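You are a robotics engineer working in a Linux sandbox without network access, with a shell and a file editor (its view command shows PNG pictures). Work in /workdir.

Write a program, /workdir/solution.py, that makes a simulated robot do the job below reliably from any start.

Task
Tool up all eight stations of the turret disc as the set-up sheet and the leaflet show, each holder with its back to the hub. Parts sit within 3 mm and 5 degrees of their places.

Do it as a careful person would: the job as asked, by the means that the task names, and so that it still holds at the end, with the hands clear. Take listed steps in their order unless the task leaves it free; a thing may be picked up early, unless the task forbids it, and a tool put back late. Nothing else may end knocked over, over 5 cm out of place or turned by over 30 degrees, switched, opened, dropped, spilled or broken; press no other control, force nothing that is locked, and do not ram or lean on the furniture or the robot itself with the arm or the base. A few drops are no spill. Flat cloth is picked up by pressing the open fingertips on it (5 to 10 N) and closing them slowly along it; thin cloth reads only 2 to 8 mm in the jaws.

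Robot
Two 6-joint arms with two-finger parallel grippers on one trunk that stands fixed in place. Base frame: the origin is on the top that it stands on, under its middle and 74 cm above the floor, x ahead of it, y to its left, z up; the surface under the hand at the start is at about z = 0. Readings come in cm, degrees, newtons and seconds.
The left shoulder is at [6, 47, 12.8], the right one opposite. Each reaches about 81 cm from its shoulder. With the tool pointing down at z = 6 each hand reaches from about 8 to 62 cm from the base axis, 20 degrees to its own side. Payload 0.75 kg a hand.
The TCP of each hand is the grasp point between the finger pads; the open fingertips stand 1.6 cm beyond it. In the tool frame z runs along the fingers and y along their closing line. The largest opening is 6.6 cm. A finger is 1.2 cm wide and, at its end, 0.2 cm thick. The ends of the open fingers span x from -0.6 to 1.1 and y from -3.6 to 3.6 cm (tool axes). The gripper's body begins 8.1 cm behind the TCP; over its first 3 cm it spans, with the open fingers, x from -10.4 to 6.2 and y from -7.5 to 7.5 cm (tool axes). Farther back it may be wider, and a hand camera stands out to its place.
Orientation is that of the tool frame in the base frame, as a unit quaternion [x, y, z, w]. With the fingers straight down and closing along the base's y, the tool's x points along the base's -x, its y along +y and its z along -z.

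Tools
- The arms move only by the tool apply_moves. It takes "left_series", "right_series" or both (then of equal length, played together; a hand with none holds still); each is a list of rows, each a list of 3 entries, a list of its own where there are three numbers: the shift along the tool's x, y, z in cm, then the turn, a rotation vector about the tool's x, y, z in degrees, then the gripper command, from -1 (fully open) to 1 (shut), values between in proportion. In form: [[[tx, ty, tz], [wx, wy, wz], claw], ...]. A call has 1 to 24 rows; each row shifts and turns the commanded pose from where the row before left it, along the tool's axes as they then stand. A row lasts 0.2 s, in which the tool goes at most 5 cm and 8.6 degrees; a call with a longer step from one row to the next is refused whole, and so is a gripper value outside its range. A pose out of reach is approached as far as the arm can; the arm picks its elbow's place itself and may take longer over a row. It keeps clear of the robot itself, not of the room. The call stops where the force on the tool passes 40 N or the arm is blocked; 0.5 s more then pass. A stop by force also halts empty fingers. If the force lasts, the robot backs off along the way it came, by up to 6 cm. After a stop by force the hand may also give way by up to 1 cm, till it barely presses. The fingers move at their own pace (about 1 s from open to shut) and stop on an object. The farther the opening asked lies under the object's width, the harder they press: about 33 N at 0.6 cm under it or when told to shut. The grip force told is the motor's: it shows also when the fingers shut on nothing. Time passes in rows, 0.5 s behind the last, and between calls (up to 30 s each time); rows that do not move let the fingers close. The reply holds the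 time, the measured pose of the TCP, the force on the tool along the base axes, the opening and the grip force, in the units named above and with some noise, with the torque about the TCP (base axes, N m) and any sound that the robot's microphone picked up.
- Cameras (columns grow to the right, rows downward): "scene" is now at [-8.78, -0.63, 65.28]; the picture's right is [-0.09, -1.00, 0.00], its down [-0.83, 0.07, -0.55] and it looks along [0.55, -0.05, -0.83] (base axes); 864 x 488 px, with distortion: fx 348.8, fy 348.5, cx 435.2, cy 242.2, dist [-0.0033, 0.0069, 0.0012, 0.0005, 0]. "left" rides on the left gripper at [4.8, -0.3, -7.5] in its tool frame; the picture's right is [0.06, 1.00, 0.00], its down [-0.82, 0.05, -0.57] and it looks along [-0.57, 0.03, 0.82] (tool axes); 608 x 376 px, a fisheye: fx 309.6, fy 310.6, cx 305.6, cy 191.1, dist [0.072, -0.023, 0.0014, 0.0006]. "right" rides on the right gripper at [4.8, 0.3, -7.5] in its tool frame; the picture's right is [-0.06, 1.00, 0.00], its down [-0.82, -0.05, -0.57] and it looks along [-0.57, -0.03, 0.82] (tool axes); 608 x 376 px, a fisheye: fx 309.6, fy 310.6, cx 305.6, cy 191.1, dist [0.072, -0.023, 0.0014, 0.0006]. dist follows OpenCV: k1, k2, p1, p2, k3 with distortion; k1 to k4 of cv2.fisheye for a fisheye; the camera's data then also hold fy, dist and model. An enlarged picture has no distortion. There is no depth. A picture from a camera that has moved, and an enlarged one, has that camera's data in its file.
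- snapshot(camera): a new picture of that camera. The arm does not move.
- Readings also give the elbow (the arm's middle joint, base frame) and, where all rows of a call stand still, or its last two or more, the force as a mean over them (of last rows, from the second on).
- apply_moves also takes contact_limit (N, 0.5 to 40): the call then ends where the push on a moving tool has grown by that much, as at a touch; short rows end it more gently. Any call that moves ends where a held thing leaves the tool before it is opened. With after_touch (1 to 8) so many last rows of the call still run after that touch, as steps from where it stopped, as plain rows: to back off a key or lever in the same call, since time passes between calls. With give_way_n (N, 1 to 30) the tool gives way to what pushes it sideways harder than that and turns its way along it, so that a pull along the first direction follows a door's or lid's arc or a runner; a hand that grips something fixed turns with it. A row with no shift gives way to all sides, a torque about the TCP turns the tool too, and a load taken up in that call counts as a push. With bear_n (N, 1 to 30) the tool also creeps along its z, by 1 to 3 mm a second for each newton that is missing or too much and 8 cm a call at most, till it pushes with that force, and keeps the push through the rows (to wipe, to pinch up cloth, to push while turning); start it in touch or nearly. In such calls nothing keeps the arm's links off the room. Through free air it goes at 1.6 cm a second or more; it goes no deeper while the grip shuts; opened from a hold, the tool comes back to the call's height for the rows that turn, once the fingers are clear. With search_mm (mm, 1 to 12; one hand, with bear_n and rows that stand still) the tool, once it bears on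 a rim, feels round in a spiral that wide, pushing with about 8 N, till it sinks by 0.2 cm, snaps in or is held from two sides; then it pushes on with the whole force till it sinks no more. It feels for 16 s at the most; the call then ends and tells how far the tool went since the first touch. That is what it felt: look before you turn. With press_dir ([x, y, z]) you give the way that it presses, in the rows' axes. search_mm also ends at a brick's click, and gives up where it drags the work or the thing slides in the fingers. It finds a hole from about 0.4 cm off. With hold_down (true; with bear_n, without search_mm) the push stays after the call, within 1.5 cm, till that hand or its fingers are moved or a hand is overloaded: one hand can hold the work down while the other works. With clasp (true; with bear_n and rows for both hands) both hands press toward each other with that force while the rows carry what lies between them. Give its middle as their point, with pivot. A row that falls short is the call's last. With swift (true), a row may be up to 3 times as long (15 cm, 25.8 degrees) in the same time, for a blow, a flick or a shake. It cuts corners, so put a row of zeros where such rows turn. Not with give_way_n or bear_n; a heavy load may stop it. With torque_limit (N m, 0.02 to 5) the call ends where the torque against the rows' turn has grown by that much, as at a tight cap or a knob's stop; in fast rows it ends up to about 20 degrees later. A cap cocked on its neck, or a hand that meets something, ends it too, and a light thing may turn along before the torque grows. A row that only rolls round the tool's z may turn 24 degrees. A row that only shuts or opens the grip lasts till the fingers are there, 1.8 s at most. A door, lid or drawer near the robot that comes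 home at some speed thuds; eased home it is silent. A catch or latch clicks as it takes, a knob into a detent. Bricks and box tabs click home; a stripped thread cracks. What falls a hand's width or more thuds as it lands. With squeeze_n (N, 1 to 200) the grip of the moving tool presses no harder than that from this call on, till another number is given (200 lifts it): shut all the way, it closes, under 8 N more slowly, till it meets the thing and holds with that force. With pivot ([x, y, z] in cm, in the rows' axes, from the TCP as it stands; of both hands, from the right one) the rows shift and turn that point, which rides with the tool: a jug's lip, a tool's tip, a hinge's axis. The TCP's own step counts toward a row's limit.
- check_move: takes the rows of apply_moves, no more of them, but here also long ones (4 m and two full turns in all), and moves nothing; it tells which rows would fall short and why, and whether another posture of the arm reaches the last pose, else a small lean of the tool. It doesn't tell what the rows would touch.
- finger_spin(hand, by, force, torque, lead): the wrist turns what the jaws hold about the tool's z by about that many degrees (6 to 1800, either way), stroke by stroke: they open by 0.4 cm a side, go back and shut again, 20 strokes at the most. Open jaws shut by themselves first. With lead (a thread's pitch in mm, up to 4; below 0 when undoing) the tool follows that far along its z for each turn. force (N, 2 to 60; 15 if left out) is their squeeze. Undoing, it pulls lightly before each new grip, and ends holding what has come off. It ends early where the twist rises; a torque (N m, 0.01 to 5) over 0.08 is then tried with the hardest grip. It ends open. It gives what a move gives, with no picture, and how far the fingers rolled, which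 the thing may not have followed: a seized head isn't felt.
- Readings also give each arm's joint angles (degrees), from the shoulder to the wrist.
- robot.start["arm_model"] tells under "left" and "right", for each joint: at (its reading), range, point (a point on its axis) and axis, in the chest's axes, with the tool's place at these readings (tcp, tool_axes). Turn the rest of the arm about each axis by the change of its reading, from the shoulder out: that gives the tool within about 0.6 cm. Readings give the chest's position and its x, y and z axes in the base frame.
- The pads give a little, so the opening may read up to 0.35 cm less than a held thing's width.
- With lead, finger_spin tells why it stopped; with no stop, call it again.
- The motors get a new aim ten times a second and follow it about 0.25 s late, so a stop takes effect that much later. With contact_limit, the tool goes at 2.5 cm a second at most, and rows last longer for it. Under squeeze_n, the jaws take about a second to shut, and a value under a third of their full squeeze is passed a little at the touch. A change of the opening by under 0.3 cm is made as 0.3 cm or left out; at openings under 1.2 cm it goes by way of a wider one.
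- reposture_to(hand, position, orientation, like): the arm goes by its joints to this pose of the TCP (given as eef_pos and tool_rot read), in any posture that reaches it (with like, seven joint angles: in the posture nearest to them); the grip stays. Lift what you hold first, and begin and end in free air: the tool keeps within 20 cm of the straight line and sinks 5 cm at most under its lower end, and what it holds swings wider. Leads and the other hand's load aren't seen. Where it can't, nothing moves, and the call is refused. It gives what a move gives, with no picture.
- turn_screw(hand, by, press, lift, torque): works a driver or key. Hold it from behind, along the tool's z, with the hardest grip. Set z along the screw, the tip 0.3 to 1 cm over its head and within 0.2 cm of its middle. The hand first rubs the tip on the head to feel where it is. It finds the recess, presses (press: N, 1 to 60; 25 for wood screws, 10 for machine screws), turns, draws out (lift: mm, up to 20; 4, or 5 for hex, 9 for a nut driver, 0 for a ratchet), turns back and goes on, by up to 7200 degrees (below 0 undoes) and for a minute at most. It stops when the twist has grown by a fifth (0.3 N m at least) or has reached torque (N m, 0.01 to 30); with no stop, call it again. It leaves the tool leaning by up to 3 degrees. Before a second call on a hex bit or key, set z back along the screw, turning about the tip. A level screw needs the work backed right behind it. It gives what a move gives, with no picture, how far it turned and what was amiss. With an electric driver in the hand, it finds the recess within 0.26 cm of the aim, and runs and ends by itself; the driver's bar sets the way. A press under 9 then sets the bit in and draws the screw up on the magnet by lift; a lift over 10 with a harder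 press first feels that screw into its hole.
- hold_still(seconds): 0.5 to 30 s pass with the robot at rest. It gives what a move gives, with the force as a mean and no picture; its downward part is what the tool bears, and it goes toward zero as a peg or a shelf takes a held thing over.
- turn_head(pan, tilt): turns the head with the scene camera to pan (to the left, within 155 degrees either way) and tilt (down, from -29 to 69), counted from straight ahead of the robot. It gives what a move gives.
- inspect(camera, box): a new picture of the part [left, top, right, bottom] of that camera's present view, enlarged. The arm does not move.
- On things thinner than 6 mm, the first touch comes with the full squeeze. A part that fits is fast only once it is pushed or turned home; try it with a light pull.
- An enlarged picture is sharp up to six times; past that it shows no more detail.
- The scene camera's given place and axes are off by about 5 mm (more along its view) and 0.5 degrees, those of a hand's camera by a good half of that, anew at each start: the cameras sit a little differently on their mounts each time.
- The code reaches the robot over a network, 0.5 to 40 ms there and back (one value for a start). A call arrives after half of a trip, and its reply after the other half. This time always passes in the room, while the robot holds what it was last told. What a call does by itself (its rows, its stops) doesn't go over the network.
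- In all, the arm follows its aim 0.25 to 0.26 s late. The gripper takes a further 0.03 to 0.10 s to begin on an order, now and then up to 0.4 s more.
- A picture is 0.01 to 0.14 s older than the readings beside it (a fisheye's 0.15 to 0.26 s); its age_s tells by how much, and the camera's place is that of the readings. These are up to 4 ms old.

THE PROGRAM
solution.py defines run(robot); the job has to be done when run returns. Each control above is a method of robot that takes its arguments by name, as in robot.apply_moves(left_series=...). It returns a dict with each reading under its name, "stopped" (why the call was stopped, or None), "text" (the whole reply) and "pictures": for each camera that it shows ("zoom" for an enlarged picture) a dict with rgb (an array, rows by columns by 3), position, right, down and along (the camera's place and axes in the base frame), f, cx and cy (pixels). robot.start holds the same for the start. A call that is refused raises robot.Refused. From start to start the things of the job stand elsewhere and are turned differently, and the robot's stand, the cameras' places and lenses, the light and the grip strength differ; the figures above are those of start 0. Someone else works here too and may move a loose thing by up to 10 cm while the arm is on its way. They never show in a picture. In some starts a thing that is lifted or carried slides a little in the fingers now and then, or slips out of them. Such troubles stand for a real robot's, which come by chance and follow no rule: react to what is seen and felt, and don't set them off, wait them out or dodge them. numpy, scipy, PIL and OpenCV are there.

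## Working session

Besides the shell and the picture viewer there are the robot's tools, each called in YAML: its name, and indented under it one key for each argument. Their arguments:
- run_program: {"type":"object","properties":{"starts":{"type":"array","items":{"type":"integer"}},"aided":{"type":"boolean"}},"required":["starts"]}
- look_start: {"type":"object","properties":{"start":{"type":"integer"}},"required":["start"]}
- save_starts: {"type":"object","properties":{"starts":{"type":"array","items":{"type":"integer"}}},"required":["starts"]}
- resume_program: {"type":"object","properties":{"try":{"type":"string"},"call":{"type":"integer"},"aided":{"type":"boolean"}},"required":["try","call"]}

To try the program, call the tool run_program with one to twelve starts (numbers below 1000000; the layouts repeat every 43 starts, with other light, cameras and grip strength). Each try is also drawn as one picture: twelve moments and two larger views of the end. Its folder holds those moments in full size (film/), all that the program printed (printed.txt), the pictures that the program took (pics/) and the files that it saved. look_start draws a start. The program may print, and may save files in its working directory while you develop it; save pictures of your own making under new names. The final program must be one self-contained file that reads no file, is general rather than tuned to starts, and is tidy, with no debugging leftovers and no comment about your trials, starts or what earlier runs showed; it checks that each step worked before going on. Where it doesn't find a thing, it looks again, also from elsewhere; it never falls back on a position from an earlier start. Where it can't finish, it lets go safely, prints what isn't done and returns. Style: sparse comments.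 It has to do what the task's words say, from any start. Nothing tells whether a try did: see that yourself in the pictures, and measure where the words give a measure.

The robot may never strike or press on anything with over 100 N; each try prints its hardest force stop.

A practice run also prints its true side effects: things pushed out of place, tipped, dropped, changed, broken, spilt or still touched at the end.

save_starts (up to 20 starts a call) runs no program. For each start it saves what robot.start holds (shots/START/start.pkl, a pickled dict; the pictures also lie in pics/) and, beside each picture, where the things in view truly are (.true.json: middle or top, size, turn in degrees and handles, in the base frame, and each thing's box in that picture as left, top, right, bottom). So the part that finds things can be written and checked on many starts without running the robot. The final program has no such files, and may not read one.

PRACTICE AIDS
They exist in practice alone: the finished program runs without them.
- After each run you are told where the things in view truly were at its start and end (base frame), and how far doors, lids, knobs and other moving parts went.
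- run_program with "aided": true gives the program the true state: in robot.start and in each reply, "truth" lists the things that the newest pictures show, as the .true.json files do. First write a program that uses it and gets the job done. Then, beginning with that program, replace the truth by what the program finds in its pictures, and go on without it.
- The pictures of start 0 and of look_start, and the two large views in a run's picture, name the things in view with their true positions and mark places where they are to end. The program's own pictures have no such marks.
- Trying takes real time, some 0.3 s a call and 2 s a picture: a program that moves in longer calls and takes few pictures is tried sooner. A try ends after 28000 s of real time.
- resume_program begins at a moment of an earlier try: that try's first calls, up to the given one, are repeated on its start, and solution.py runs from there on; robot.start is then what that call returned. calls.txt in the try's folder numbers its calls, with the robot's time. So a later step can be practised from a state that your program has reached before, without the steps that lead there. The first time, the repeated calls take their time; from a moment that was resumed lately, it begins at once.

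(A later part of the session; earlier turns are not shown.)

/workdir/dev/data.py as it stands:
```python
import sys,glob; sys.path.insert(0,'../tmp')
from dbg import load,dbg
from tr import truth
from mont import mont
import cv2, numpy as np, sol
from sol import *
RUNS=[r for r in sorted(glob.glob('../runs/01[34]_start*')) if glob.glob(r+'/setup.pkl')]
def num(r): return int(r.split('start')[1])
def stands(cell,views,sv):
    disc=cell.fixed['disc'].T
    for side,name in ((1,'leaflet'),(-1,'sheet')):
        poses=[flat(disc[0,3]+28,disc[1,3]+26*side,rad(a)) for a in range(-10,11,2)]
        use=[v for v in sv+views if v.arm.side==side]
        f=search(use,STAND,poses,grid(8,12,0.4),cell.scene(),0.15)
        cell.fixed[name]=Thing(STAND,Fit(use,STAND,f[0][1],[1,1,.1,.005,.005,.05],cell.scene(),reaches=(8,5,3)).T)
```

```bash
cd /workdir; cat src/h_job.py src/z_run.py
```

```text
# ---------------------------------------------------------------- handling the parts

HOLE_SEARCH = [(0, 0), (0, 0), (0.17, 0), (-0.17, 0), (0, 0.17), (0, -0.17), (0.33, 0), (-0.33, 0)]
GOOD_SCORE = 0.55


def slips(part, T, degrees):
    """Poses that a held part may have taken: turned about the closing line, and about its shank if held by that."""
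    tool = T @ part.arm.grip
    spins = np.arange(-24, 25, 8) if part.kind.is_by_shank(part.arm.width) else [0]
    return [guess for spun in T @ pose(rz(rad(spins)))
            for guess in turned(spun, tool[:3, 3], tool[:3, 1], range(-degrees, degrees + 1, 4))]


def misfit(T, place):
    """How far a part at T is from that place, in cm and in degrees."""
    off = untwist(inv(place) @ T)
    return norm(off[:3]), deg(norm(off[3:]))


class Hands:
    """Picks parts up, passes them on and puts them into holes, each time by a close look."""

    def __init__(self, cell):
        self.cell = cell

    def go(self, arm, T):
        q = arm.solve(T)
        if np.isnan(q[0]) or not self.cell.travel(arm, q):
            arm.failed.append(q)
            raise Trouble(f"the {arm.name} arm finds no way")

    def see_loose(self, view, part, T):
        """The pose of a part that should lie at about T; None if the view doesn't show it."""
        kind, centre = part.kind, move(T, part.shape.mid)
        for span, degrees in ((1.2, 8), (3, 32)):
            guesses = [guess for alike in kind.lookalikes
                       for guess in turned(T @ alike, centre, Z, range(-degrees, degrees + 1, 8))]
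            fit = refit(view, kind.shape, T, guesses, grid(span, span, 0.15), [0.4, 0.4, 0.25, 0.04, 0.04, 0.1],
                        self.cell.scene([part]))
            if fit.score > GOOD_SCORE or kind.is_drill and fit.score > kind.least_score:
                break
        worth = Finder(self.cell, [view], [part]).rated(kind, fit.T).worth
        dbg("  see loose", round(fit.score, 2), fit.count, round(worth, 1), dbg.delta(T, fit.T), dbg.true_near(centre))
        dbg.draw("loose", view, (kind.shape, fit.T))
        return fit.T if fit.score > kind.least_score and worth > 2 else None

    def see_offered(self, view, part, T):
        """The pose of a part that the other hand holds at about T; None if the view doesn't show it."""
        fit = refit(view, part.shape, T, slips(part, T, 8), grid(1.5, 1.5, 0.15) @ view.T[:3, :3].T, [0.4] * 3 + [0.08] * 3, [])
        dbg("  see offered", round(fit.score, 2), fit.count, dbg.delta(T, fit.T), dbg.true_near(move(T, part.shape.mid)))
        dbg.draw("offered", view, (part.shape, fit.T))
        return fit.T if fit.score > part.kind.least_score else None

    def see_held(self, part):
        """Measures how the part sits in the fingers, where it can slide and turn. False if that stays in doubt."""
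        arm, kind, tool = part.arm, part.kind, part.arm.tool()
        T = part.T = tool @ inv(arm.grip)
        if arm.gap < 0.6:
            arm.load = part.arm = None
            part.lose()
            raise Trouble(f"the {kind.name} has slipped out of the {arm.name} hand")
        view = self.cell.look(arm, part.centre, part.shape.radius + 1.5)
        offsets = np.vstack([grid(1.2, 1.2, 0.15) + y * Z for y in (-0.2, 0, 0.2)]) @ tool[:3, [0, 2, 1]].T
        arm.in_doubt = True
        # A drill's tilt hardly shows from its own hand, so it counts as unchanged for as long as that fits.
        for degrees, tilt in ((0, 0.015), (32, 0.05)) if kind.is_drill else ((32, 0.12), (128, 0.12)):
            fit = refit(view, kind.shape, T, slips(part, T, degrees), offsets, [0.3, 0.1, 0.3, 0.04, tilt, 0.04],
                        self.cell.scene(), tool)
            dbg("  see held", round(fit.score, 2), fit.count, dbg.delta(inv(tool) @ T, inv(tool) @ fit.T), round(deg(np.arccos(fit.T[2, 2])), 1), dbg.true_near(move(fit.T, part.shape.mid)))
            if fit.score > (0.42 if apart(kind.shape, fit.T, T) < 0.7 else 0.53):
                part.T, arm.in_doubt = fit.T, False
                if fit.score > (0.46 if kind.is_drill else GOOD_SCORE):
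                    break
        dbg.draw("held", view, (part.shape, fit.T))
        arm.grip = inv(part.T) @ tool
        return not arm.in_doubt

    def see_place(self, view, goal, place, part):
        """The place as this view shows it, which takes out what is left of the arm's errors there."""
        things, frame = [t for t in self.cell.scene() if isinstance(t, Part)] + [part], shift(place[:3, 3])
        fixture = min((self.cell.fixed[name] for name in FIXTURES), key=lambda t: norm((t.T - place)[:2, 3]))
        fit = refit(view, fixture.shape, fixture.T, [fixture.T], grid(0.6, 0.6, 0.15), [0.25] * 3 + [0.012] * 3, things, frame)
        seen = fit.T @ inv(fixture.T) if fit.score > 0.25 else pose()
        dbg("  see place", round(fit.score, 2), fit.count, dbg.delta(place, seen @ place))
        dbg.draw("place", view, (fixture.shape, fit.T), (part.shape, part.T))
        for host in self.cell.stacks.get(goal.station, []):
            if host is not part:
                fit = Fit([view], host.shape, seen @ host.T, [0.1, 0.1, 0.08, 0.008, 0.008, 0.04],
                          [t for t in things if t is not host], frame, (9, 6, 4, 3))
                dbg("  see host", round(fit.score, 2), fit.count, dbg.delta(seen @ place, fit.T @ inv(host.T) @ place))
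                dbg.draw("host", view, (host.shape, fit.T), (part.shape, part.T))
                if fit.score > 0.25:
                    seen = shift(move(fit.T @ inv(host.T), place[:3, 3]) - move(seen, place[:3, 3])) @ seen
        return seen @ place

    def take(self, part, hold):
        """Closes the hold's hand on the part. False where it lies so differently that the plan is void."""
        arm, giver = hold.arm, part.arm
        grip = hold.grip @ hold.skew
        planned = hold.T @ grip
        self.go(arm, planned @ shift(-APPROACH * Z))
        arm.jaws(hold.opening)
        view = self.cell.look(arm, move(hold.T, part.shape.mid), part.shape.radius + 1.5)
        T = (self.see_offered if giver else self.see_loose)(view, part, hold.T)
        if not giver:
            if T is None:
                part.lose()
                raise Trouble(f"the {part.kind.name} is not where it was")
            part.T = T
            if np.greater(misfit(T @ grip, planned), (1, 9)).any():
                return False
        arm.failed.append(arm.solve(planned))
        if T is None or np.greater(misfit(T @ grip, planned), (1.8, 10)).any():
            return False
        tool = T @ grip
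        q = arm.solve(tool)
        if np.isnan(q[0]) or not arm.allowed([q]):
            return False
        arm.glide(tool, -tool[:3, 2], (3.6, 2.6, 1.4, 0.5, 0))
        d = untwist(inv(tool) @ arm.tool())
        arm.jaws(0)
        dbg("  grip", round(hold.width, 2), arm.gap, d[:3], deg(d[3:]), dbg.delta(tool, arm.tool()), arm.force)
        if not -0.55 < arm.gap - hold.width < 0.45:
            self.let_go(arm, hold.opening)
            raise Trouble(f"the {arm.name} hand missed the {part.kind.name}")
        arm.load, arm.grip, arm.width = part, hold.grip @ twist(d * [1, 0, 1, 0, 1, 0]), arm.gap
        part.arm = arm
        arm.failed.pop()
        return True

    def let_go(self, arm, opening):
        arm.load = None
        arm.relax()
        arm.jaws(opening)
        T = arm.tool()
        for back in (1.5, APPROACH):
            arm.line(T @ shift(-back * Z), speed=1.5, free=back == APPROACH)
        arm.sync()

    def pick(self, part, hold, way_out):
        arm = hold.arm
        self.cell.park(self.cell.other(arm))
        if self.take(part, hold):
            start = arm.tool()
            if part.T[2, 2] > 0.9 and way_out[2] > 0.99 * LIFT:
                arm.slide(shift(part.kind.depth * Z) @ start, Z, part.T[:3, 3])
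            arm.line(shift(way_out) @ start, free=False)
            self.see_held(part)

    def pass_on(self, part, meeting):
        giver, taker = part.arm, meeting.hold.arm
        self.cell.park(taker)
        self.go(giver, giver.tool(meeting.q))
        giver.line(giver.tool(meeting.q))
        giver.relax()
        as_planned = self.see_held(part) and np.less(misfit(part.T, meeting.hold.T), (1, 10)).all()
        if as_planned and self.take(part, meeting.hold._replace(T=part.T)):
            taker.relax()
            self.let_go(giver, giver.width + NARROW)
            self.cell.park(giver)
            self.see_held(part)

    def put(self, part, goal):
        """Puts the part into the best of the goal's places, unless it has shifted too far in the fingers."""
        arm, depth, sunk = part.arm, part.kind.depth, 0
        self.cell.park(self.cell.other(arm))
        place = goal.best_for(arm)[1]
        # From the shoulder's side: stretched out and loaded, that joint can sink but hardly rise.
        away = Z + 0.35 * unit((arm.shoulder - place[:3, 3]) * [1, 1, 0])
        self.go(arm, shift(depth * Z + HOVER * away) @ place @ arm.grip)
        for aside in HOLE_SEARCH:
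            if not self.see_held(part) or goal.as_held(arm, place[None])[0] == np.inf:
                return
            view = self.cell.look(arm, place[:3, 3] + 2 * Z, 9)
            seen = self.see_place(view, goal, place, part)
            across = unit(view.T[:3, 0] * [1, 1, 0])
            seen = shift(aside[0] * np.cross(Z, across) + aside[1] * across) @ seen
            seated, tip = seen @ arm.grip, move(inv(arm.grip), -depth * Z)
            for steps in ((1, 0.65, 0.3, 0), (0.6, 0.3, 0), (0.6, 0.3, 0)):
                if norm(arm.glide(shift((depth + 0.2) * Z) @ seated, away, steps, tip)[:2]) < 0.09:
                    break
            left = arm.slide(shift(-0.2 * Z) @ seated, -Z, seen[:3, 3]) - 0.2
            dbg("  push", aside, round(left, 2))
            sunk += left < 0.5
            if left < 0.5 and (self.is_in_hole(part, goal, place) if self.see_held(part) else sunk > 1):
                break
            arm.slide(shift((depth + 0.3) * Z) @ seated, Z, seen[:3, 3])
            arm.line(shift(depth * Z + HOVER * away) @ seated, free=False)
        else:
            arm.failed.append(arm.solve(place @ arm.grip))
            raise Trouble(f"the {part.kind.name} does not go into its hole")
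        part.arm, part.T = None, place
        self.let_go(arm, arm.width + NARROW)
        self.check_seat(arm, part, goal, place)

    def is_in_hole(self, part, goal, place):
        """Whether the held part went down its hole with the hand, and did not just give way in the fingers."""
        view = self.cell.look(part.arm, place[:3, 3] + 2 * Z, 9)
        off, tilt = misfit(part.T, self.see_place(view, goal, place, part))
        dbg("  in hole", round(off, 2), round(tilt, 1))
        return off < 0.7 and tilt < 9

    def check_seat(self, arm, part, goal, place):
        """Makes sure that the part, let go, sits at its place; only then it counts as seated."""
        for attempt in range(3):
            view = self.cell.look_closely(arm, part) if attempt else self.cell.look(arm, place[:3, 3] + 2 * Z, 9)
            seen = self.see_place(view, goal, place, part)
            fit = refit(view, part.shape, seen, [seen], np.outer(np.arange(0, 3, 0.1), Z),
                        [0.06, 0.06, 0.3, 0.015, 0.015, 0.1], self.cell.scene([part]), seen)
            dbg("  seat", round(fit.score, 2), fit.count, dbg.delta(seen, fit.T), dbg.true_near(part.centre))
            dbg.draw("seat", view, (part.shape, fit.T))
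            if fit.score > part.kind.least_score and np.less(misfit(fit.T, seen), (0.27, 4.5)).all():
                part.T = place
                if goal.station:
                    part.station = goal.station
                    self.cell.stacks[goal.station].append(part)
                return
        part.T = place @ inv(seen) @ fit.T
        if fit.score < part.kind.least_score:
            part.lose()
        raise Trouble(f"the {part.kind.name} does not sit in its place")

    def lay_down(self, part, spot):
        """Lowers the part from over the spot until it bears on the table, and lets it go; it has to be found anew."""
        arm = part.arm
        for _ in range(20):
            left = (arm.tool() - spot)[2, 3]
            arm.line(shift(max(left - 1, 0) * Z) @ spot, free=False)
            if (arm.tool() - spot)[2, 3] > left - 0.4:
                break
        part.arm, part.T = None, arm.tool() @ inv(arm.grip)
        part.lose()
        self.let_go(arm, arm.width + WIDE)


# ---------------------------------------------------------------- the job

class Job:
    def __init__(self, robot):
        self.cell = Cell(robot)
        self.planner, self.hands = Planner(self.cell), Hands(self.cell)
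        self.trouble = None

    def find(self, views, centre, spans):
        lost = [part for part in self.cell.parts if part.T is None]
        for match in Finder(self.cell, views).parts([part.kind for part in lost], centre, spans):
            part = min((p for p in lost if p.kind is match.kind and p.T is None),
                       key=lambda p: norm(p.last_seen - match.T[:3, 3]))
            part.T = match.T
            dbg("found", match.kind.name, round(match.worth), describe(match.kind, match.T))

    def search(self, centre, spans):
        """Takes new views of that part of the table and looks for the lost parts in them."""
        cell, views = self.cell, []
        spots = cell.table_spots()
        spots = spots[(np.abs(spots - centre)[:, :2] <= spans).all(1)]
        cell.unknown = [Thing(block(-spans[0], spans[0], -spans[1], spans[1], 0, 8), shift(centre * [1, 1, 0]))]
        try:
            for arm in cell.arms:
                own = spots[spots[:, 1] * arm.side >= 0] if abs(centre[1]) < 8 else spots[:len(spots) * (centre[1] * arm.side > 0)]
                if len(own):
                    cell.park(cell.other(arm))
                    arm.jaws(1.0)
                    cell.survey(arm, own, views)
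        finally:
            cell.unknown = []
        self.find(views, centre, spans)

    def find_lost(self, kind):
        """Looks for lost parts where they were last seen; then all over the table, if one of that kind is missing."""
        for part in self.cell.parts:
            if part.T is None and part.last_seen.any():
                self.search(part.last_seen, (14, 14))
                part.last_seen = np.zeros(3)
        if any(part.T is None and part.kind is kind for part in self.cell.parts):
            self.search(*self.cell.table_area())

    def lacking(self, kind, numbers):
        return [number for number in numbers if not any(part.kind is kind for part in self.cell.stacks[number])]

    def next_step(self):
        """The kind of part that is due, and the stations that still lack one."""
        return next(((kind, self.lacking(kind, numbers)) for kind, numbers in STEPS if self.lacking(kind, numbers)), None)

    def set_aside(self, part, unless_seen=False):
        """Lays the held part on the bare table, unless a look there settles how it sits in the fingers."""
        spot, over = self.planner.bare_spot(part.arm)
        self.hands.go(part.arm, over)
        if not (unless_seen and self.hands.see_held(part)):
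            self.hands.lay_down(part, spot)
            raise Trouble(f"the {part.kind.name} had to be laid down")

    def bring(self, part, goal):
        """Plans anew after each pick and each pass, until the part is in one of the goal's places."""
        for turn_number in range(10):
            if part.arm and part.arm.in_doubt:
                self.set_aside(part, unless_seen=True)
            holds = self.planner.picks(part)
            plan = self.planner.plan(part, holds, goal)
            dbg("PLAN", part.kind.name, goal.station, describe(part.kind, part.T), dbg.plan(plan))
            if not holds:
                part.lose()
                raise Trouble(f"no hand can take the {part.kind.name} where it lies")
            if not part.arm:
                self.hands.pick(part, plan.first or holds[0], self.planner.way_out(part))
            elif plan.first is None or turn_number == 9:
                self.set_aside(part)
            elif plan.meeting:
                self.hands.pass_on(part, plan.meeting)
            else:
                self.hands.put(part, plan.goal)
                if plan.goal is goal and not part.arm:
                    return
        raise Trouble(f"the {part.kind.name} did not get to its place")

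    def deliver(self, kind, numbers):
        parts = [part for part in self.cell.parts if part.kind is kind and not part.station and part.T is not None]
        if not parts:
            raise Trouble(f"no {kind.name} was found")
        part, number = self.planner.choose(parts, {number: self.cell.seat(number) for number in numbers})
        self.bring(part, Goal(self.cell, part, self.cell.seat(number), number))

    def stow_hemmed_in(self):
        """Puts parts that lie too near the disc into the racks while the hands can still get at them."""
        for part in self.cell.parts:
            if part.T is not None and not part.station and not part.stowed and self.planner.hemmed_in(part):
                part.stowed = True
                self.bring(part, self.planner.parking(part))

    def recover(self):
        """Takes stock after a trouble, and gets the hands into free air."""
        for arm in sorted(self.cell.arms, key=lambda arm: bool(arm.load and arm.load.arm is arm)):
            with contextlib.suppress(Trouble):
                arm.relax()
                if arm.load and arm.load.arm is not arm:
                    self.hands.let_go(arm, arm.width + NARROW)
                elif arm.load:
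                    arm.jaws(0)
                    arm.width = arm.gap
                    self.hands.see_held(arm.load)
            with contextlib.suppress(Trouble):
                self.cell.back_off(arm)

    def attempt(self, action, times):
        """Repeats the action after a trouble, so many times at the most."""
        for _ in range(times):
            try:
                action()
                return True
            except Trouble as trouble:
                dbg("TROUBLE", trouble)
                self.trouble = trouble
                self.recover()
        return False

    def set_up(self):
        self.find(self.cell.set_up(), *self.cell.table_area())
        dbg.dump("setup", self.cell)

    def step(self):
        kind, numbers = self.next_step()
        for part in self.cell.parts:
            if part.arm and part.kind is not kind:
                self.bring(part, self.planner.parking(part))
        if not any(part.arm for part in self.cell.parts):
            self.find_lost(kind)
            self.stow_hemmed_in()
        self.deliver(kind, numbers)

    def clear_hands(self):
        for arm in self.cell.arms:
            if arm.load:
                self.set_aside(arm.load)
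        for arm in self.cell.arms:
            self.cell.park(arm)

    def run(self):
        going = self.attempt(self.set_up, 3)
        while going and self.next_step():
            going = self.attempt(self.step, 8)
        outcome = "All eight stations are tooled up." if going else f"Stopped because {self.trouble}."
        self.attempt(self.clear_hands, 3)
        for kind, numbers in STEPS:
            for number in self.lacking(kind, numbers):
                print(f"Not done: the {kind.name} of station {number}.")
        print(outcome)


def run(robot):
    cv2.setNumThreads(1)
    Job(robot).run()
```

```bash
cd /workdir; cat src/d_vision.py src/f_finder.py
```

```text
# ---------------------------------------------------------------- pictures

class View:
    """A hand camera's undistorted picture, with the place it was taken from."""

    def __init__(self, picture, arm, distance):
        self.rgb, self.f, self.centre = picture["rgb"], picture["f"], np.array([picture["cx"], picture["cy"]])
        self.size = np.array(self.rgb.shape[1::-1])
        self.arm, self.q, self.gap, self.others = arm, arm.q, arm.gap, []
        self.grain = max(1, self.f / distance / 15)  # tolerances in pixels grow by this in close views
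        self.place()
        dbg.view(self, picture)

    def place(self):
        self.T = self.arm.camera(self.q)
        self.own = self.arm.bodies(self.q, self.gap)
        self.own[0] = Thing(fingers_shape(round(self.gap * 10) / 10), self.own[0].T)

    def log(self):
        return cv2.GaussianBlur(4000 * np.log(self.rgb + np.float32(25)), (0, 0), 0.8).astype(np.uint16)

    def edge_maps(self):
        """For eight directions, at a smaller size: how surely an edge across that direction lies nearby."""
        k = 0.5 / self.grain
        small = cv2.resize(self.log.astype(np.float32) / 100, None, fx=k, fy=k, interpolation=cv2.INTER_AREA)
        gx, gy = cv2.Sobel(small, -1, 1, 0) / 8, cv2.Sobel(small, -1, 0, 1) / 8
        xx, xy, yy = (gx * gx).mean(2), (gx * gy).mean(2), (gy * gy).mean(2)
        size, angle = np.sqrt(xx + yy), np.arctan2(2 * xy, xx - yy)
        strength = size ** 2 / (size ** 2 + 1.5 ** 2)
        maps = [strength * np.cos(angle - k * np.pi / 4).clip(0) ** 2 for k in range(8)]
        return np.array([255 * cv2.GaussianBlur(cv2.dilate(m, np.ones((3, 3))), (0, 0), 1) for m in maps], np.uint8)

    def tones(self):
        """Each pixel's redness, blueness and brightness."""
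        r, g, b = np.log(cv2.GaussianBlur(self.rgb.astype(np.float32), (0, 0), 1) + 6).transpose(2, 0, 1)
        return np.dstack([r - g, b - g, (r + g + b) / 3])

    def hues(self):
        red, blue, light = (self.tones() - self.arm.table_tone).transpose(2, 0, 1)
        cool = blue - red / 2
        tests = [(red > 0.3) & (red > -1.2 * blue), blue < -0.22, (cool > 0.35) & (light > -1), (cool > 0.06) | (light < -1.5)]
        return np.select(tests, [RED, BRASS, BLUE, STEEL], TABLE).astype(np.uint8)

    def pixels(self, P):
        return P[..., :2] / np.maximum(P[..., 2:], 0.5) * self.f + self.centre

    def project(self, P):
        return self.pixels(move(inv(self.T), P))

    def visible(self, P, things=()):
        u, eye = self.project(P), self.T[:3, 3]
        seen = ((u > 3) & (u < self.size - 4)).all(1)
        if not seen.any():
            return seen
        mid = P[seen].mean(0)
        ray, spread = mid - eye, norm(P[seen] - mid, axis=1).max()
        for thing, grow in [(t, 0.2) for t in self.own + self.others] + [(t, -0.02) for t in things]:
            c = move(thing.T, thing.shape.mid) - eye
            if norm(c - np.clip(c @ ray / (ray @ ray), 0, 1) * ray) < thing.shape.radius + spread + 0.3:
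                back = inv(thing.T)
                seen[seen] = ~thing.shape.hides(move(back, eye), move(back, P[seen]), grow)
        return seen

    def edges(self, shape, T, things=()):
        """The shape's visible edge points, their pixels and their normals in the picture."""
        eye = move(inv(T), self.T[:3, 3])
        rows = shape.edges(eye)
        rows = rows[~shape.hides(eye, rows[:, 6:])]
        rows = rows[self.visible(move(T, rows[:, :3]), things)]
        u = self.project(move(T, rows[:, :3]))
        t = unit(self.project(move(T, rows[:, :3] + 0.01 * rows[:, 3:6])) - u)
        n = np.c_[-t[:, 1], t[:, 0]]
        if len(u) > 1:
            # Two edges that nearly coincide would both claim the same line in the picture: the nearer one stays.
            away = norm(rows[:, :3] - eye, axis=1)
            spacing = self.f * shape.step / away.mean()
            i, j = cKDTree(u).query_pairs(0.6 * spacing + 3, output_type="ndarray").T
            double = ((np.abs((t[i] * t[j]).sum(1)) > 0.95) & (np.abs(((u[i] - u[j]) * n[i]).sum(1)) < 2 + self.grain)
                      & (norm(rows[i, :3] - rows[j, :3], axis=1) > 2.5 * shape.step))
            single = np.ones(len(u), bool)
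            single[np.where(away[i] > away[j], i, j)[double]] = False
            rows, u, n = rows[single], u[single], n[single]
        return rows[:, :3], u, n

    def sample(self, image, P):
        u = self.project(P).round().astype(int).clip(0, self.size - 1)
        return image[u[..., 1], u[..., 0]]

    def scan(self, shape, T, offsets, things=(), most=160):
        """The summed edge evidence for the shape at T and each offset, and the number of points behind it."""
        P, _, n = self.edges(shape, T, things)
        count = len(P)
        if count < 8:
            return np.zeros(len(offsets)), 0
        keep = np.linspace(0, count - 1, min(count, most)).astype(int)
        maps, back = self.edge_maps, inv(self.T)
        layer = np.round(np.arctan2(n[keep, 1], n[keep, 0]) * 8 / np.pi).astype(int) % 8
        P = move(back @ T, P[keep]).T.astype(np.float32)[:, None]
        x, y, z = P + (back[:3, :3] @ offsets.T).astype(np.float32)[..., None]
        f, cx, cy = np.float32(np.r_[self.f, self.centre + 0.5] * 0.5 / self.grain)
        scale = f / np.maximum(z, 0.5)
        col = (x * scale + cx).astype(np.int32).clip(0, maps.shape[2] - 1)
        row = (y * scale + cy).astype(np.int32).clip(0, maps.shape[1] - 1)
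        return maps[layer, row, col].mean(1) * count / 255, count

    def probe(self, u, n, reach):
        """The offset of the likeliest edge along each normal, and its weight."""
        steps = np.arange(-reach - 2, reach + 3)
        t = np.c_[n[:, 1], -n[:, 0]]
        profile = 0
        for k in (-1.5, 0, 1.5):
            at = ((u + k * t)[:, None] + n[:, None] * steps[:, None]).astype(np.float32)
            profile = profile + cv2.remap(self.log, at, None, cv2.INTER_LINEAR, borderMode=cv2.BORDER_REPLICATE) / 300
        slope = norm(profile[:, 2:] - profile[:, :-2], axis=2) / 2
        a, b, c = slope[:, :-2], slope[:, 1:-1], slope[:, 2:]
        weight = np.where((b > a) & (b >= c) & (b > 1), b / (b + 3), 0)
        best = np.arange(len(u)), (weight * np.exp(-0.5 * (steps[2:-2] / (0.6 * reach)) ** 2)).argmax(1)
        between = 0.5 * (a - c)[best] / np.minimum((a - 2 * b + c)[best], -1e-6)
        return steps[2:-2][best[1]] + between * (weight[best] > 0), weight[best]


class Fit:
    """A shape's pose refined on the edges in the views.

    It starts from T, which is trusted to within the spread: three shifts and three turns in the frame.
    """

    def __init__(self, views, shape, T, spread, things=(), frame=None, reaches=(12, 8, 5, 3)):
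        frame = shift(move(T, shape.mid)) if frame is None else frame
        base, prior, d = inv(frame) @ T, np.diag(1 / np.square(spread)), np.zeros(6)
        self.T, self.score, self.count, self.worth, self.information = T, 0.0, 0, 0.0, 0 * prior
        for reach in reaches:
            found = []
            for view in views:
                P, u, n = view.edges(shape, frame @ twist(d) @ base, things)
                if len(P) >= 8:
                    slack = view.grain ** 0.6
                    offset, weight = view.probe(u, n, round(reach * slack))
                    found.append((view, move(base, P), n / slack, ((u * n).sum(1) + offset) / slack, weight))
            if not found:
                return
            for step in range(3):
                scale, terms, D = max(0.7, reach / (2.5 + step)), [], twist(d)
                for view, P, n, goal, weight in found:
                    A, P = inv(view.T) @ frame, P @ D[:3, :3].T
                    C = move(A, P + d[:3])
                    slope = np.c_[n, -(n * C[:, :2]).sum(1) / C[:, 2]] / C[:, 2:] * view.f @ A[:3, :3]
                    terms.append(np.c_[slope, np.cross(P, slope), goal - (view.pixels(C) * n).sum(1), weight])
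                terms = np.vstack(terms)
                J, miss, weight = terms[:, :6], terms[:, 6], terms[:, 7]
                w = 0.25 * weight / (1 + (miss / scale) ** 2) ** 2 / max(1, scale) ** 2
                self.information = J.T @ (J * w[:, None])
                d = d + np.linalg.solve(self.information + prior, J.T @ (w * miss) - prior @ d)
        self.T, self.count = frame @ twist(d) @ base, len(miss)
        self.score = float((weight * np.exp(-0.5 * (miss / 1.2) ** 2)).mean())
        self.worth = self.count * shape.step * (self.score - 0.2)


def grid(span_x, span_y, step):
    x, y = (step * np.arange(-round(span / step), round(span / step) + 1) for span in (span_x, span_y))
    return np.array([[a, b, 0] for a in x for b in y])


def search(views, shape, poses, offsets, things=(), chance=0.3):
    """Each pose at its best offset, the best first, with its evidence beyond what chance would give."""
    found = []
    for T in poses:
        total = np.zeros(len(offsets))
        for view in views:
            evidence, count = view.scan(shape, T, offsets, things)
            total += evidence - chance * count
        found.append((total.max() * shape.step, shift(offsets[total.argmax()]) @ T))
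    return sorted(found, key=lambda item: -item[0])


def refit(view, shape, T, guesses, offsets, spread, things, frame=None):
    """The best fit from T, the guesses and the offsets; the farther from T, the better it has to be."""
    def merit(fit):
        return fit.worth * (1 - 0.2 * min(1, apart(shape, fit.T, T) / 0.45) ** 2)

    fits = [Fit([view], shape, T, np.divide(spread, 5), things, frame, (7, 5, 3))]
    fits += [Fit([view], shape, start, spread, things, frame)
             for _, start in [(0, T)] + search([view], shape, guesses, offsets, things)[:5]]
    return max(fits, key=merit)


# ---------------------------------------------------------------- finding the parts

SURE = 7.0  # the least worth of a match that is believed
Match = collections.namedtuple("Match", "worth kind T")


class Finder:
    """Finds parts in a set of views, by their colours and their edges."""

    def __init__(self, cell, views, but=()):
        self.cell, self.views, self.things = cell, views, cell.scene(but)
        self.racks = [cell.fixed["holder rack"], cell.fixed["tool rack"]]

    def votes(self, view, P, hue):
        """1 where the view shows that hue, -1 where it shows bare table or rack, 0 where it can't tell."""
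        votes = np.zeros(len(P))
        seen = view.visible(P, self.things)
        hues, eye = view.sample(view.hues, P[seen]), view.T[:3, 3]
        behind = eye + (P[seen] - eye) * (eye[2] - 0.1) / np.maximum(eye[2] - P[seen, 2:], 0.1)
        alike = [t for t in self.things if t not in self.racks and (t.kind.hue if isinstance(t, Part) else STEEL) == hue]
        plain = view.visible(behind, alike) & self.cell.on_table(behind) if len(behind) else True
        votes[seen] = 1.0 * ((hues == hue) & plain) - (hues <= BLUE)
        return votes

    def blobs(self, hue, centre, spans, most):
        """The places where the views agree on something of that hue."""
        P = grid(*spans, 0.7) + centre * [1, 1, 0]
        shape = [len(np.unique(P[:, axis])) for axis in (0, 1)]
        levels = []
        for z in (0.7, 1.7, 3.3, 5, 8.3):
            votes = np.array([self.votes(view, P + z * Z, hue) for view in self.views])
            total = (votes > 0).sum(0) ** 0.5 - (votes < 0).sum(0)
            levels.append(cv2.blur(total.clip(0).reshape(shape), (3, 3)).ravel())
        strength, found = np.max(levels, 0) + 0.2 * np.sum(levels, 0), []
        while len(found) < most and strength.max() > 0.6:
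            found.append(P[strength.argmax()])
            strength[norm(P - found[-1], axis=1) < 3.2] = 0
        return found

    def possible(self, kind, T):
        """Whether the part stays out of the table and the fixtures, but for its shank."""
        P = kind.shape.skin
        P = move(T, P[P[:, 2] > 0.8] if T[2, 2] > 0.9 else P)
        return P[:, 2].min() > -0.8 and all(t.shape.distance(move(inv(t.T), P)).min() > -0.9 for t in self.cell.fixed.values())

    def judge(self, kind, place):
        """The best views of the place, the things near it, and a function that fits and rates a part there."""
        P = grid(2, 2, 1) + place
        clear = np.array([view.visible(P, self.things).mean() / norm(view.T[:3, 3] - place) for view in self.views])
        views = [self.views[i] for i in np.argsort(-clear)[:3] if clear[i] > 0.3 * clear.max()]
        near = [t for t in self.things if t.shape.distance(move(inv(t.T), place[None]), 30)[0] < 25]
        patches = []
        for view in views:
            eye = view.T[:3, 3]
            ray = unit(place - eye)
            across = unit(np.cross(ray, view.T[:3, 1]))
            P = place + grid(6, 6, 0.3) @ [across, np.cross(ray, across), ray]
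            votes = self.votes(view, P, kind.hue)
            votes = np.maximum(2 * votes, 0.5 * votes) if kind.is_drill else votes  # drills are thin, and they mirror
            patches.append((eye, eye + 2 * (P[votes != 0] - eye), votes[votes != 0] * 0.09))

        def rate(T, spread):
            fit = Fit(views, kind.shape, T, spread, near, reaches=(7, 5, 3))
            back = inv(fit.T)
            area = sum(votes @ kind.shape.hides(move(back, eye), move(back, P)) for eye, P, votes in patches)
            worth = (0.5 * area + fit.worth) / max(1, len(views)) ** 0.5
            return Match(worth if self.possible(kind, fit.T) else 0, kind, fit.T)

        return views, near, rate

    def match(self, kind, place):
        """The likeliest pose of such a part near the place."""
        views, near, rate = self.judge(kind, place * [1, 1, 0] + (self.cell.top_at(place) + 3) * Z)
        if not views:
            return Match(0, kind, None)
        tops = {self.cell.top_at(place + step) for step in grid(2, 2, 2)}
        poses = [shift(place * [1, 1, 0] + z * Z) @ T for z in tops for T in kind.rests]
        starts = search(views, kind.shape, poses, grid(2.4, 2.4, 0.3), near)[:10]
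        holes = [hole for hole in self.cell.holes(kind) if norm((hole - place)[:2]) < 4]
        poses = [pose(rz(rad(yaw)), hole) for hole in holes for yaw in range(0, 360, 360 if kind.is_round else 10)]
        starts += search(views, kind.shape, poses, grid(0.3, 0.3, 0.3), near)[:4]
        level = best_match(rate(T, [0.4, 0.4, 0.15, 0.03, 0.03, 0.15]) for _, T in starts)
        about = shift(move(level.T, kind.shape.mid))
        poses = [about @ twist([0, 0, z, *rad(tilt) * rz(rad(way))[:, 0]]) @ inv(about) @ level.T
                 for z in (-0.4, 0.3, 1) for tilt in (8, 20) for way in range(0, 360, 45)]
        starts = search(views, kind.shape, poses, grid(1.2, 1.2, 0.3), near)[:3] + [(0, level.T)]
        leaning = best_match(rate(T, [0.4] * 3 + [0.15] * 3) for _, T in starts)
        best = leaning if 0.9 * leaning.worth > level.worth else level
        dbg("    match", kind.name, place[:2], len(views), round(best.worth, 1), describe(kind, best.T))
        return best

    def rated(self, kind, T):
        place = move(T, kind.shape.mid)
        place[2] = max(place[2], self.cell.top_at(place) + 1)
        return self.judge(kind, place)[2](T, [0.2, 0.2, 0.1, 0.02, 0.02, 0.03])

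    def accept(self, matches, wanted, least):
        """Takes matches for the wanted kinds, the best first; what one explains can't bear out another."""
        found = []
        while matches and best_match(matches).worth > least:
            best = best_match(matches)
            found.append(best)
            wanted.remove(best.kind)
            self.things.append(Part(best.kind, best.T))
            matches = [match for match in matches if match.worth > least and match.kind in wanted
                       and norm(move(match.T, match.kind.shape.mid) - self.things[-1].centre) > 1.5
                       and clearance(match.kind.shape, match.T[None], best.kind.shape, best.T)[0] > -0.4]
            matches = [self.rated(match.kind, match.T) if norm((match.T - best.T)[:3, 3]) < 11 else match
                       for match in matches]
        return found

    def parts(self, kinds, centre, spans):
        """Up to one match for each entry of kinds."""
        wanted, matches = list(kinds), []
        found = self.accept([self.rated(kind, shift(hole)) for kind in kinds if kind.is_drill
                             for hole in self.cell.holes(kind) if (np.abs(hole - centre)[:2] < spans).all()], wanted, 2.5)
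        for hue in (STEEL, RED, BRASS):
            alike = [kind for kind in wanted if kind.hue == hue]
            for place in self.blobs(hue, centre, spans, 2 * len(alike) + 3) if alike else []:
                matches += [self.match(kind, place) for kind in dict.fromkeys(alike)]
        return found + self.accept(matches, wanted, SURE)


def best_match(matches):
    return max(matches, key=lambda match: match.worth)


def describe(kind, T):
    return f"at {move(T, kind.shape.mid).round(1)}, leaning {deg(np.arccos(T[2, 2])):.0f}, turned {deg(yaw_of(T)):.0f}"
```

```bash
cd /workdir; cat build.py tmp/lg tmp/ed.py; cat dev/t_plan.py; ls dev runs | head -120
```

```text
import glob,re,sys
src=''.join(open(f).read() for f in sorted(glob.glob('/workdir/src/*.py')))
if 'final' in sys.argv:
    out=[l for l in src.split('\n') if not re.match(r'\s*dbg[.(]',l)]
    open('/workdir/solution.py','w').write('\n'.join(out)); compile('\n'.join(out),'solution','exec')
else:
    open('/workdir/dev/sol.py','w').write(src.replace('import itertools\n','import itertools; from dbg import dbg\n',1))
    if 'lib' not in sys.argv: open('/workdir/solution.py','w').write('''import os,sys,shutil; os.environ['OPENBLAS_NUM_THREADS']='1'; sys.path.insert(0,'/workdir/dev')
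import sol
from dbg import dbg,Spy
def run(robot):
    shutil.copy(sol.__file__,'sol_used.py'); robot=Spy(robot); dbg.open(robot)
    try: sol.run(robot)
    finally: dbg.close()
''')
#!/bin/bash
grep "${2:-PLAN\|TROUBLE\|STOP\|push\|  seat\|grip\|in hole\|see [lho][oef][olf]\|no way\|no line\|check_move}" /workdir/runs/$1/log.txt | sed 's/  */ /g; s/\[ /[/g; s/ \]/]/g; s/black holder/BLK/; s/silver holder/SLV/; s/leaning/ln/; s/turned/yaw/' | cut -c1-${3:-170}
def sub(path, old, new, count=1):
    path='/workdir/src/'+path
    s=open(path).read(); assert s.count(old)>=1, (path, old[:60]); assert count!=1 or s.count(old)==1,(path,old[:60],s.count(old))
    open(path,'w').write(s.replace(old,new))
def between(path, a, b, new):
    path='/workdir/src/'+path
    s=open(path).read(); i=s.index(a); j=s.index(b,i) if b else len(s); open(path,'w').write(s[:i]+new+s[j:])
from data import *
import time,pickle
import os; SIDE=int(os.environ.get("SIDE",1))
OFF={'black':[2,0,0.15],'silver':[.4,0,.37],'red':[0,0,-.5],'brass':[0,0,-.65]}
class FakeRobot:
    start=pickle.load(open('../shots/0/start.pkl','rb'))
def world(n):
    tr=truth(n); cell=Cell(FakeRobot); cell.unknown=[]; cell.parts=[]
    ream=[t for t in tr if t['name']=='long reamer'][0]['centre']; d=np.array([ream[0]-0.5,ream[1]+34])
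    cell.fixed['disc']=Thing(DISC,flat(*d,0)); cell.fixed['holder rack']=Thing(HOLDER_RACK,flat(*(d+[-2,29]),0)); cell.fixed['tool rack']=Thing(TOOL_RACK,flat(*(d+[-3,-31]),0))
    cell.fixed['leaflet']=Thing(STAND,flat(d[0]+25,d[1]+24,0))
    cell.walls=[Thing(WALL,flat(0,d[1]+y,0)) for y in (-91,91)]
    for t in tr:
        k=t['name'].split()[0]; c=np.array(t['centre']); yaw=rad(t['yaw']); tilt=t['tilt']
        if t['name'] in('leaflet','set-up sheet'): cell.fixed[t['name']]=Thing(STAND,flat(*c[:2],yaw+np.pi/2))
        elif k in OFF:
            kind={'black':BLACK,'silver':SILVER,'red':STOPPER,'brass':SLEEVE}[k]
            if k=='black' and tilt==90: R=rx(np.pi/2*SIDE*(1 if int(c[0]*10)%2 else -1)) if c[2]<3 else ry(-np.pi/2)
            elif tilt==159: R=ry(rad(21))@rx(np.pi)
            else: R=ry(rad(tilt))
            T=pose(rz(yaw)@R,c)@shift(-np.array(OFF[k]))
            low=move(T,kind.shape.skin)[:,2].min()
            cell.parts.append(Part(kind,shift(max(0,-low)*Z)@T))
        elif k in('gold','long','thick'):
            kind={'gold':GOLD_DRILL,'long':REAMER,'thick':BLACK_DRILL}[k]; cell.parts.append(Part(kind,shift([*c[:2],0.4+kind.depth])))
    return cell
def desc(h): 
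    return f"{h.arm.name[0]}{h.width:.1f}"
if __name__=='__main__':
  dbg.quiet='v' not in sys.argv
  for n in [int(a) for a in sys.argv[1:] if a!='v']:
    cell=world(n); pl=Planner(cell); t0=time.time(); stacks=cell.stacks; out=[]
    for kind,numbers in STEPS:
        numbers=list(numbers)
        while numbers:
            parts=[p for p in cell.parts if p.kind is kind and not p.station]
            if not parts: break
            for p in cell.parts:
                if not p.station and pl.hemmed_in(p):
                    goal=pl.parking(p); plan=pl.plan(p,pl.picks(p),goal); out.append(f'STOW {p.kind.name}{p.centre.round()}:{plan.cost:.0f}')
                    if plan.first: p.T=goal.poses[np.min([c.min(1) for c in goal.costs.values()],0).argmin()]
            seats={k:(stacks[k][-1].T@stacks[k][-1].kind.mouth if stacks[k] else cell.fixed['disc'].T@station(k)) for k in numbers}
            part,k=pl.choose(parts,seats); plan=pl.plan(part,pl.picks(part),Goal(cell,part,seats[k],k))
            s=f"{k}:{plan.cost:.0f}"+(f"({desc(plan.first)}>{desc(plan.meeting.hold)})" if plan.meeting else 'P' if plan.goal and not plan.goal.station else '')
            if plan.first and plan.first.skew is not SKEWS[0]: s+='S'
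            if plan.cost>=100: s+=f"!!{part.centre.round()}n{len(pl.picks(part))}"
            out.append(s); part.T=seats[k]; part.station=k; stacks[k].append(part); numbers.remove(k)
        out.append('|')
    print(n,cell.fixed['disc'].T[:2,3].round(),f'{time.time()-t0:.0f}s',*out,flush=True)
dev:
__pycache__
armerr.py
ba.py
basic.py
calfit.py
data.py
dbg.py
exp1.py
geo_fix.py
geo_fix2.py
geo_parts.py
kin.py
replay.py
show.py
sol.py
t_bore.py
t_cap.py
t_cap2.py
t_cap3.py
t_cap4.py
t_col.py
t_col2.py
t_det.py
t_dr.py
t_dr2.py
t_dr3.py
t_dr4.py
t_dr5.py
t_dr6.py
t_fl.py
t_fol.py
t_glob.py
t_held.py
t_k.py
t_k2.py
t_k3.py
t_k4.py
t_o.py
t_o2.py
t_plan.py
t_prof.py
t_sat.py
t_sat2.py
t_seat.py
t_self.py
t_st2.py
t_stand.py
t_why.py
t_why2.py
t_why3.py
t_wide.py
vis.py

runs:
002_start1
005_start0
006_start0
007_start0
008_start0
009_start0
009_start43
009_start86
010_start0
011_start0
012_start0
013_start0
013_start1
013_start10
013_start16
013_start19
013_start2
014_start14
014_start16
014_start21
014_start30
014_start40
014_start5
015_start16
016_start0
017_start0
018_start0
019_start0
019_start30
019_start5
020_start0
020_start5
021_start0
022_start0
023_start0
023_start30
024_start30
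025_start30
026_start0
027_start30
027_start5
028_start17
028_start3
028_start30
028_start5
028_start6
028_start9
029_start17
029_start19
029_start3
029_start31
029_start6
029_start9
```

```bash
cd /workdir; tmp/lg 029_start3 'PLAN reamer\|no way\|TROUBLE\|check_move' 260 | tail -30; cat dev/dbg.py; cat dev/exp1.py
```

```text
[233 c159 p40] TROUBLE the left arm can't go on in a straight line
[821 c652 p114] check_move: right hand would fall short: row 3 (row 3: the arm would meet the robot's body; short by 1.1 cm and 0.0 degrees; no clear posture reaches the last pos
[828 c658 p115] check_move: right hand would fall short: row 2, 3 (row 2: the arm would meet the robot's body; short by 1.4 cm and 0.0 degrees; no clear posture reaches the last 
[917 c744 p129] PLAN reamer 8 at [36.7 -39.2 6.1], ln 0, yaw 0 cost 0.9 right w1.2 lean15 c0.4
[917 c744 p129] no way right True [51. 24. 67. 10. 100. -141.] [25. -8. 121. -14. 61. 79.]
[917 c744 p129] TROUBLE the right arm finds no way
[923 c746 p129] PLAN reamer 8 at [36.7 -39.2 6.1], ln 0, yaw 0 cost 0.9 right w1.2 lean15 c0.4
[923 c746 p129] no way right True [51. 24. 67. 10. 100. -141.] [25. -5. 118. -14. 65. 94.]
[923 c746 p129] TROUBLE the right arm finds no way
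[929 c748 p129] PLAN reamer 8 at [36.7 -39.2 6.1], ln 0, yaw 0 cost 0.9 right w1.2 lean15 c0.4
[929 c748 p129] no way right True [51. 24. 67. 10. 100. -141.] [25. -2. 115. -14. 70. 108.]
[929 c748 p129] TROUBLE the right arm finds no way
[935 c750 p129] PLAN reamer 8 at [36.7 -39.2 6.1], ln 0, yaw 0 cost 0.9 right w1.2 lean15 c0.4
[935 c750 p129] no way right True [51. 24. 67. 10. 100. -141.] [24. 1. 111. -12. 74. 121.]
[935 c750 p129] TROUBLE the right arm finds no way
[941 c752 p129] PLAN reamer 8 at [36.7 -39.2 6.1], ln 0, yaw 0 cost 0.9 right w1.2 lean15 c0.4
[941 c752 p129] no way right True [51. 23. 67. 10. 100. -141.] [23. 3. 108. -10. 77. 134.]
[941 c752 p129] TROUBLE the right arm finds no way
[948 c754 p129] PLAN reamer 8 at [36.7 -39.2 6.1], ln 0, yaw 0 cost 0.9 right w1.2 lean15 c0.4
[948 c754 p129] no way right True [51. 24. 67. 10. 100. -141.] [21. 5. 105. -8. 80. 146.]
[948 c754 p129] TROUBLE the right arm finds no way
[954 c756 p129] PLAN reamer 8 at [36.7 -39.2 6.1], ln 0, yaw 0 cost 0.9 right w1.2 lean15 c0.4
[954 c756 p129] no way right True [51. 23. 67. 10. 100. -141.] [19. 7. 103. -5. 82. 158.]
[954 c756 p129] TROUBLE the right arm finds no way
[960 c758 p129] PLAN reamer 8 at [36.7 -39.2 6.1], ln 0, yaw 0 cost 0.9 right w1.2 lean15 c0.4
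[960 c758 p129] no way right True [51. 23. 67. 10. 100. -141.] [2. -5. 118. 18. 66. -92.]
[960 c758 p129] TROUBLE the right arm finds no way
"""Development logging; stripped from the final program."""
import re, pickle, time, os, copy, glob
import numpy as np
np.set_printoptions(precision=2, suppress=True, linewidth=200)
class Dbg:
    def __init__(s): s.f=None; s.rec=[]; s.robot=None; s.n=0; s.t=0; s.quiet=True; s.truth=None
    def open(s,robot):
        s.f=open('log.txt','w'); s.robot=robot; s.quiet=False; s.w0=time.time()
    def __call__(s,*a):
        if s.f: print(f'[{s.t:4.0f} c{s.n} p{s.pics}]',*a,file=s.f,flush=True)
        elif not s.quiet: print(*a)
    pics=0
    def when(s,c,*a):
        if c: s(*a)
    def data(s,*a):
        if s.f: s.rec.append(copy.deepcopy(a))
    def view(s,v,picture):
        v.index=s.pics; v.truth=s.truth
    def true(s,*names):
        return [(t['centre'],t['yaw']) for t in s.things() if t['name'] in names]
    def things(s):
        t=s.truth or []
        return t['things'] if isinstance(t,dict) else t
    def true_near(s,c):
        T=[t for t in s.things() if t['name'] not in('leaflet','set-up sheet')]
        if not T: return ''
        t=min(T,key=lambda t:np.linalg.norm(np.array(t['centre'])-c)); return f"true {t['name'][:5]} {t['centre']} y{t['yaw']} t{t['tilt']}"
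    def delta(s,A,B):
        import sol
        d=sol.untwist(sol.inv(A)@B); R=A[:3,:3]
        return f"d{(R@d[:3]).round(2)}{np.degrees(R@d[3:]).round(1)}"
    def plan(s,p):
        import sol
        def h(x):
            if x.T is None: return x.arm.name
            t=x.T@x.grip; return f"{x.arm.name} w{x.width:.1f} lean{np.degrees(np.arccos(-t[2,2])):.0f} c{x.cost:.1f}"
        if p.first is None: return 'NONE'
        return f"cost {p.cost:.1f} {h(p.first)}"+(f" > {h(p.meeting.hold)}" if p.meeting else '' if p.goal.station else ' PARK')
    def draw(s,label,view,*items):
        if not s.f: return
        import cv2
        k=400/view.size.max(); im=cv2.resize(view.rgb[:,:,::-1],None,fx=k,fy=k,interpolation=cv2.INTER_AREA)
        for (shape,T),c in zip(items,((0,255,0),(0,255,255),(255,0,255))):
            for p in view.edges(shape,T)[1]: cv2.circle(im,tuple(int(x) for x in ((p+.5)*k-.5).round()),0,c,-1)
        os.makedirs('ov',exist_ok=True); cv2.imwrite(f'ov/{view.index:03d}_{label}.png',im)
        s.rec.append(('view',label,view.index,view.arm.name,view.q,view.gap,view.T,view.f,view.centre,view.grain,[T for _,T in items]))
    def dump(s,name,*obj):
        if not s.f: return
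        class P(pickle.Pickler):
            def persistent_id(self,o):
                if o is s.robot: return 'robot'
                if isinstance(o,np.ndarray) and o.ndim==3 and o.size>200000: return 'big'
                return None
        with open(name+'.pkl','wb') as f: P(f).dump(obj)
    def close(s):
        import resource
        pickle.dump(s.rec,open('rec.pkl','wb')); u=resource.getrusage(0)
        s('end: wall',round(time.time()-s.w0),'cpu',round(u.ru_utime+u.ru_stime),'MB',u.ru_maxrss//1024)
dbg=Dbg()
class Spy:
    def __init__(s,r): s._r=r; s.start=r.start; s.Refused=r.Refused
    def __getattr__(s,name):
        if name[0]=='_': raise AttributeError(name)
        def call(**kw):
            r=getattr(s._r,name)(**kw); dbg.n+=1; dbg.t=r.get('time_s',dbg.t)
            for l in r['text'].split('\n'):
                if l.strip() and not re.match(r'(left|right)[_ ](eef|tool_rot|wrist|moment|finger|grasp|joint|elbow|mean)|time_s|chest|head pan',l) and name not in('inspect','check_move'): dbg('      NOTE',name,l[:300])
            if r['pictures']: dbg.pics+=1; dbg.truth=r.get('truth')
            return r
        return call
def load(run,name):
    import cv2, sol
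    class U(pickle.Unpickler):
        def persistent_load(self,i): return None
    obj=U(open(f'{run}/{name}.pkl','rb')).load(); files=sorted(glob.glob(f"{run}/pics/*zoom.png"),key=lambda f:int(f.split("/")[-1].split("_")[0]))
    def fix(o):
        if isinstance(o,sol.View):
            o.rgb=cv2.imread(files[o.index-1])[:,:,::-1].copy()
            o.__dict__.setdefault('grain',1)
            for k in [k for k,v in o.__dict__.items() if v is None and k!='truth']: del o.__dict__[k]
        elif isinstance(o,(list,tuple)):
            for x in o: fix(x)
    fix(obj); return obj
from sol import *
def run(robot):
    cv2.setNumThreads(1)
    job=Job(robot); job.set_up(); cell=job.cell
    for kind in (GOLD_DRILL,BLACK_DRILL,REAMER):
        part=next(p for p in cell.parts if p.kind is kind)
        def down():
            for _ in range(2):
                if not part.arm: job.hands.pick(part,job.planner.picks(part)[0],job.planner.way_out(part))
            job.set_aside(part)
        job.attempt(down,1)
        def up():
            if not part.arm: job.find_lost(kind); dbg.dump('after_'+kind.name.split()[0],cell)
            if part.T is None: raise Trouble('none')
            job.bring(part,job.planner.parking(part))
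        job.attempt(up,2)
        job.attempt(job.clear_hands,2)
```

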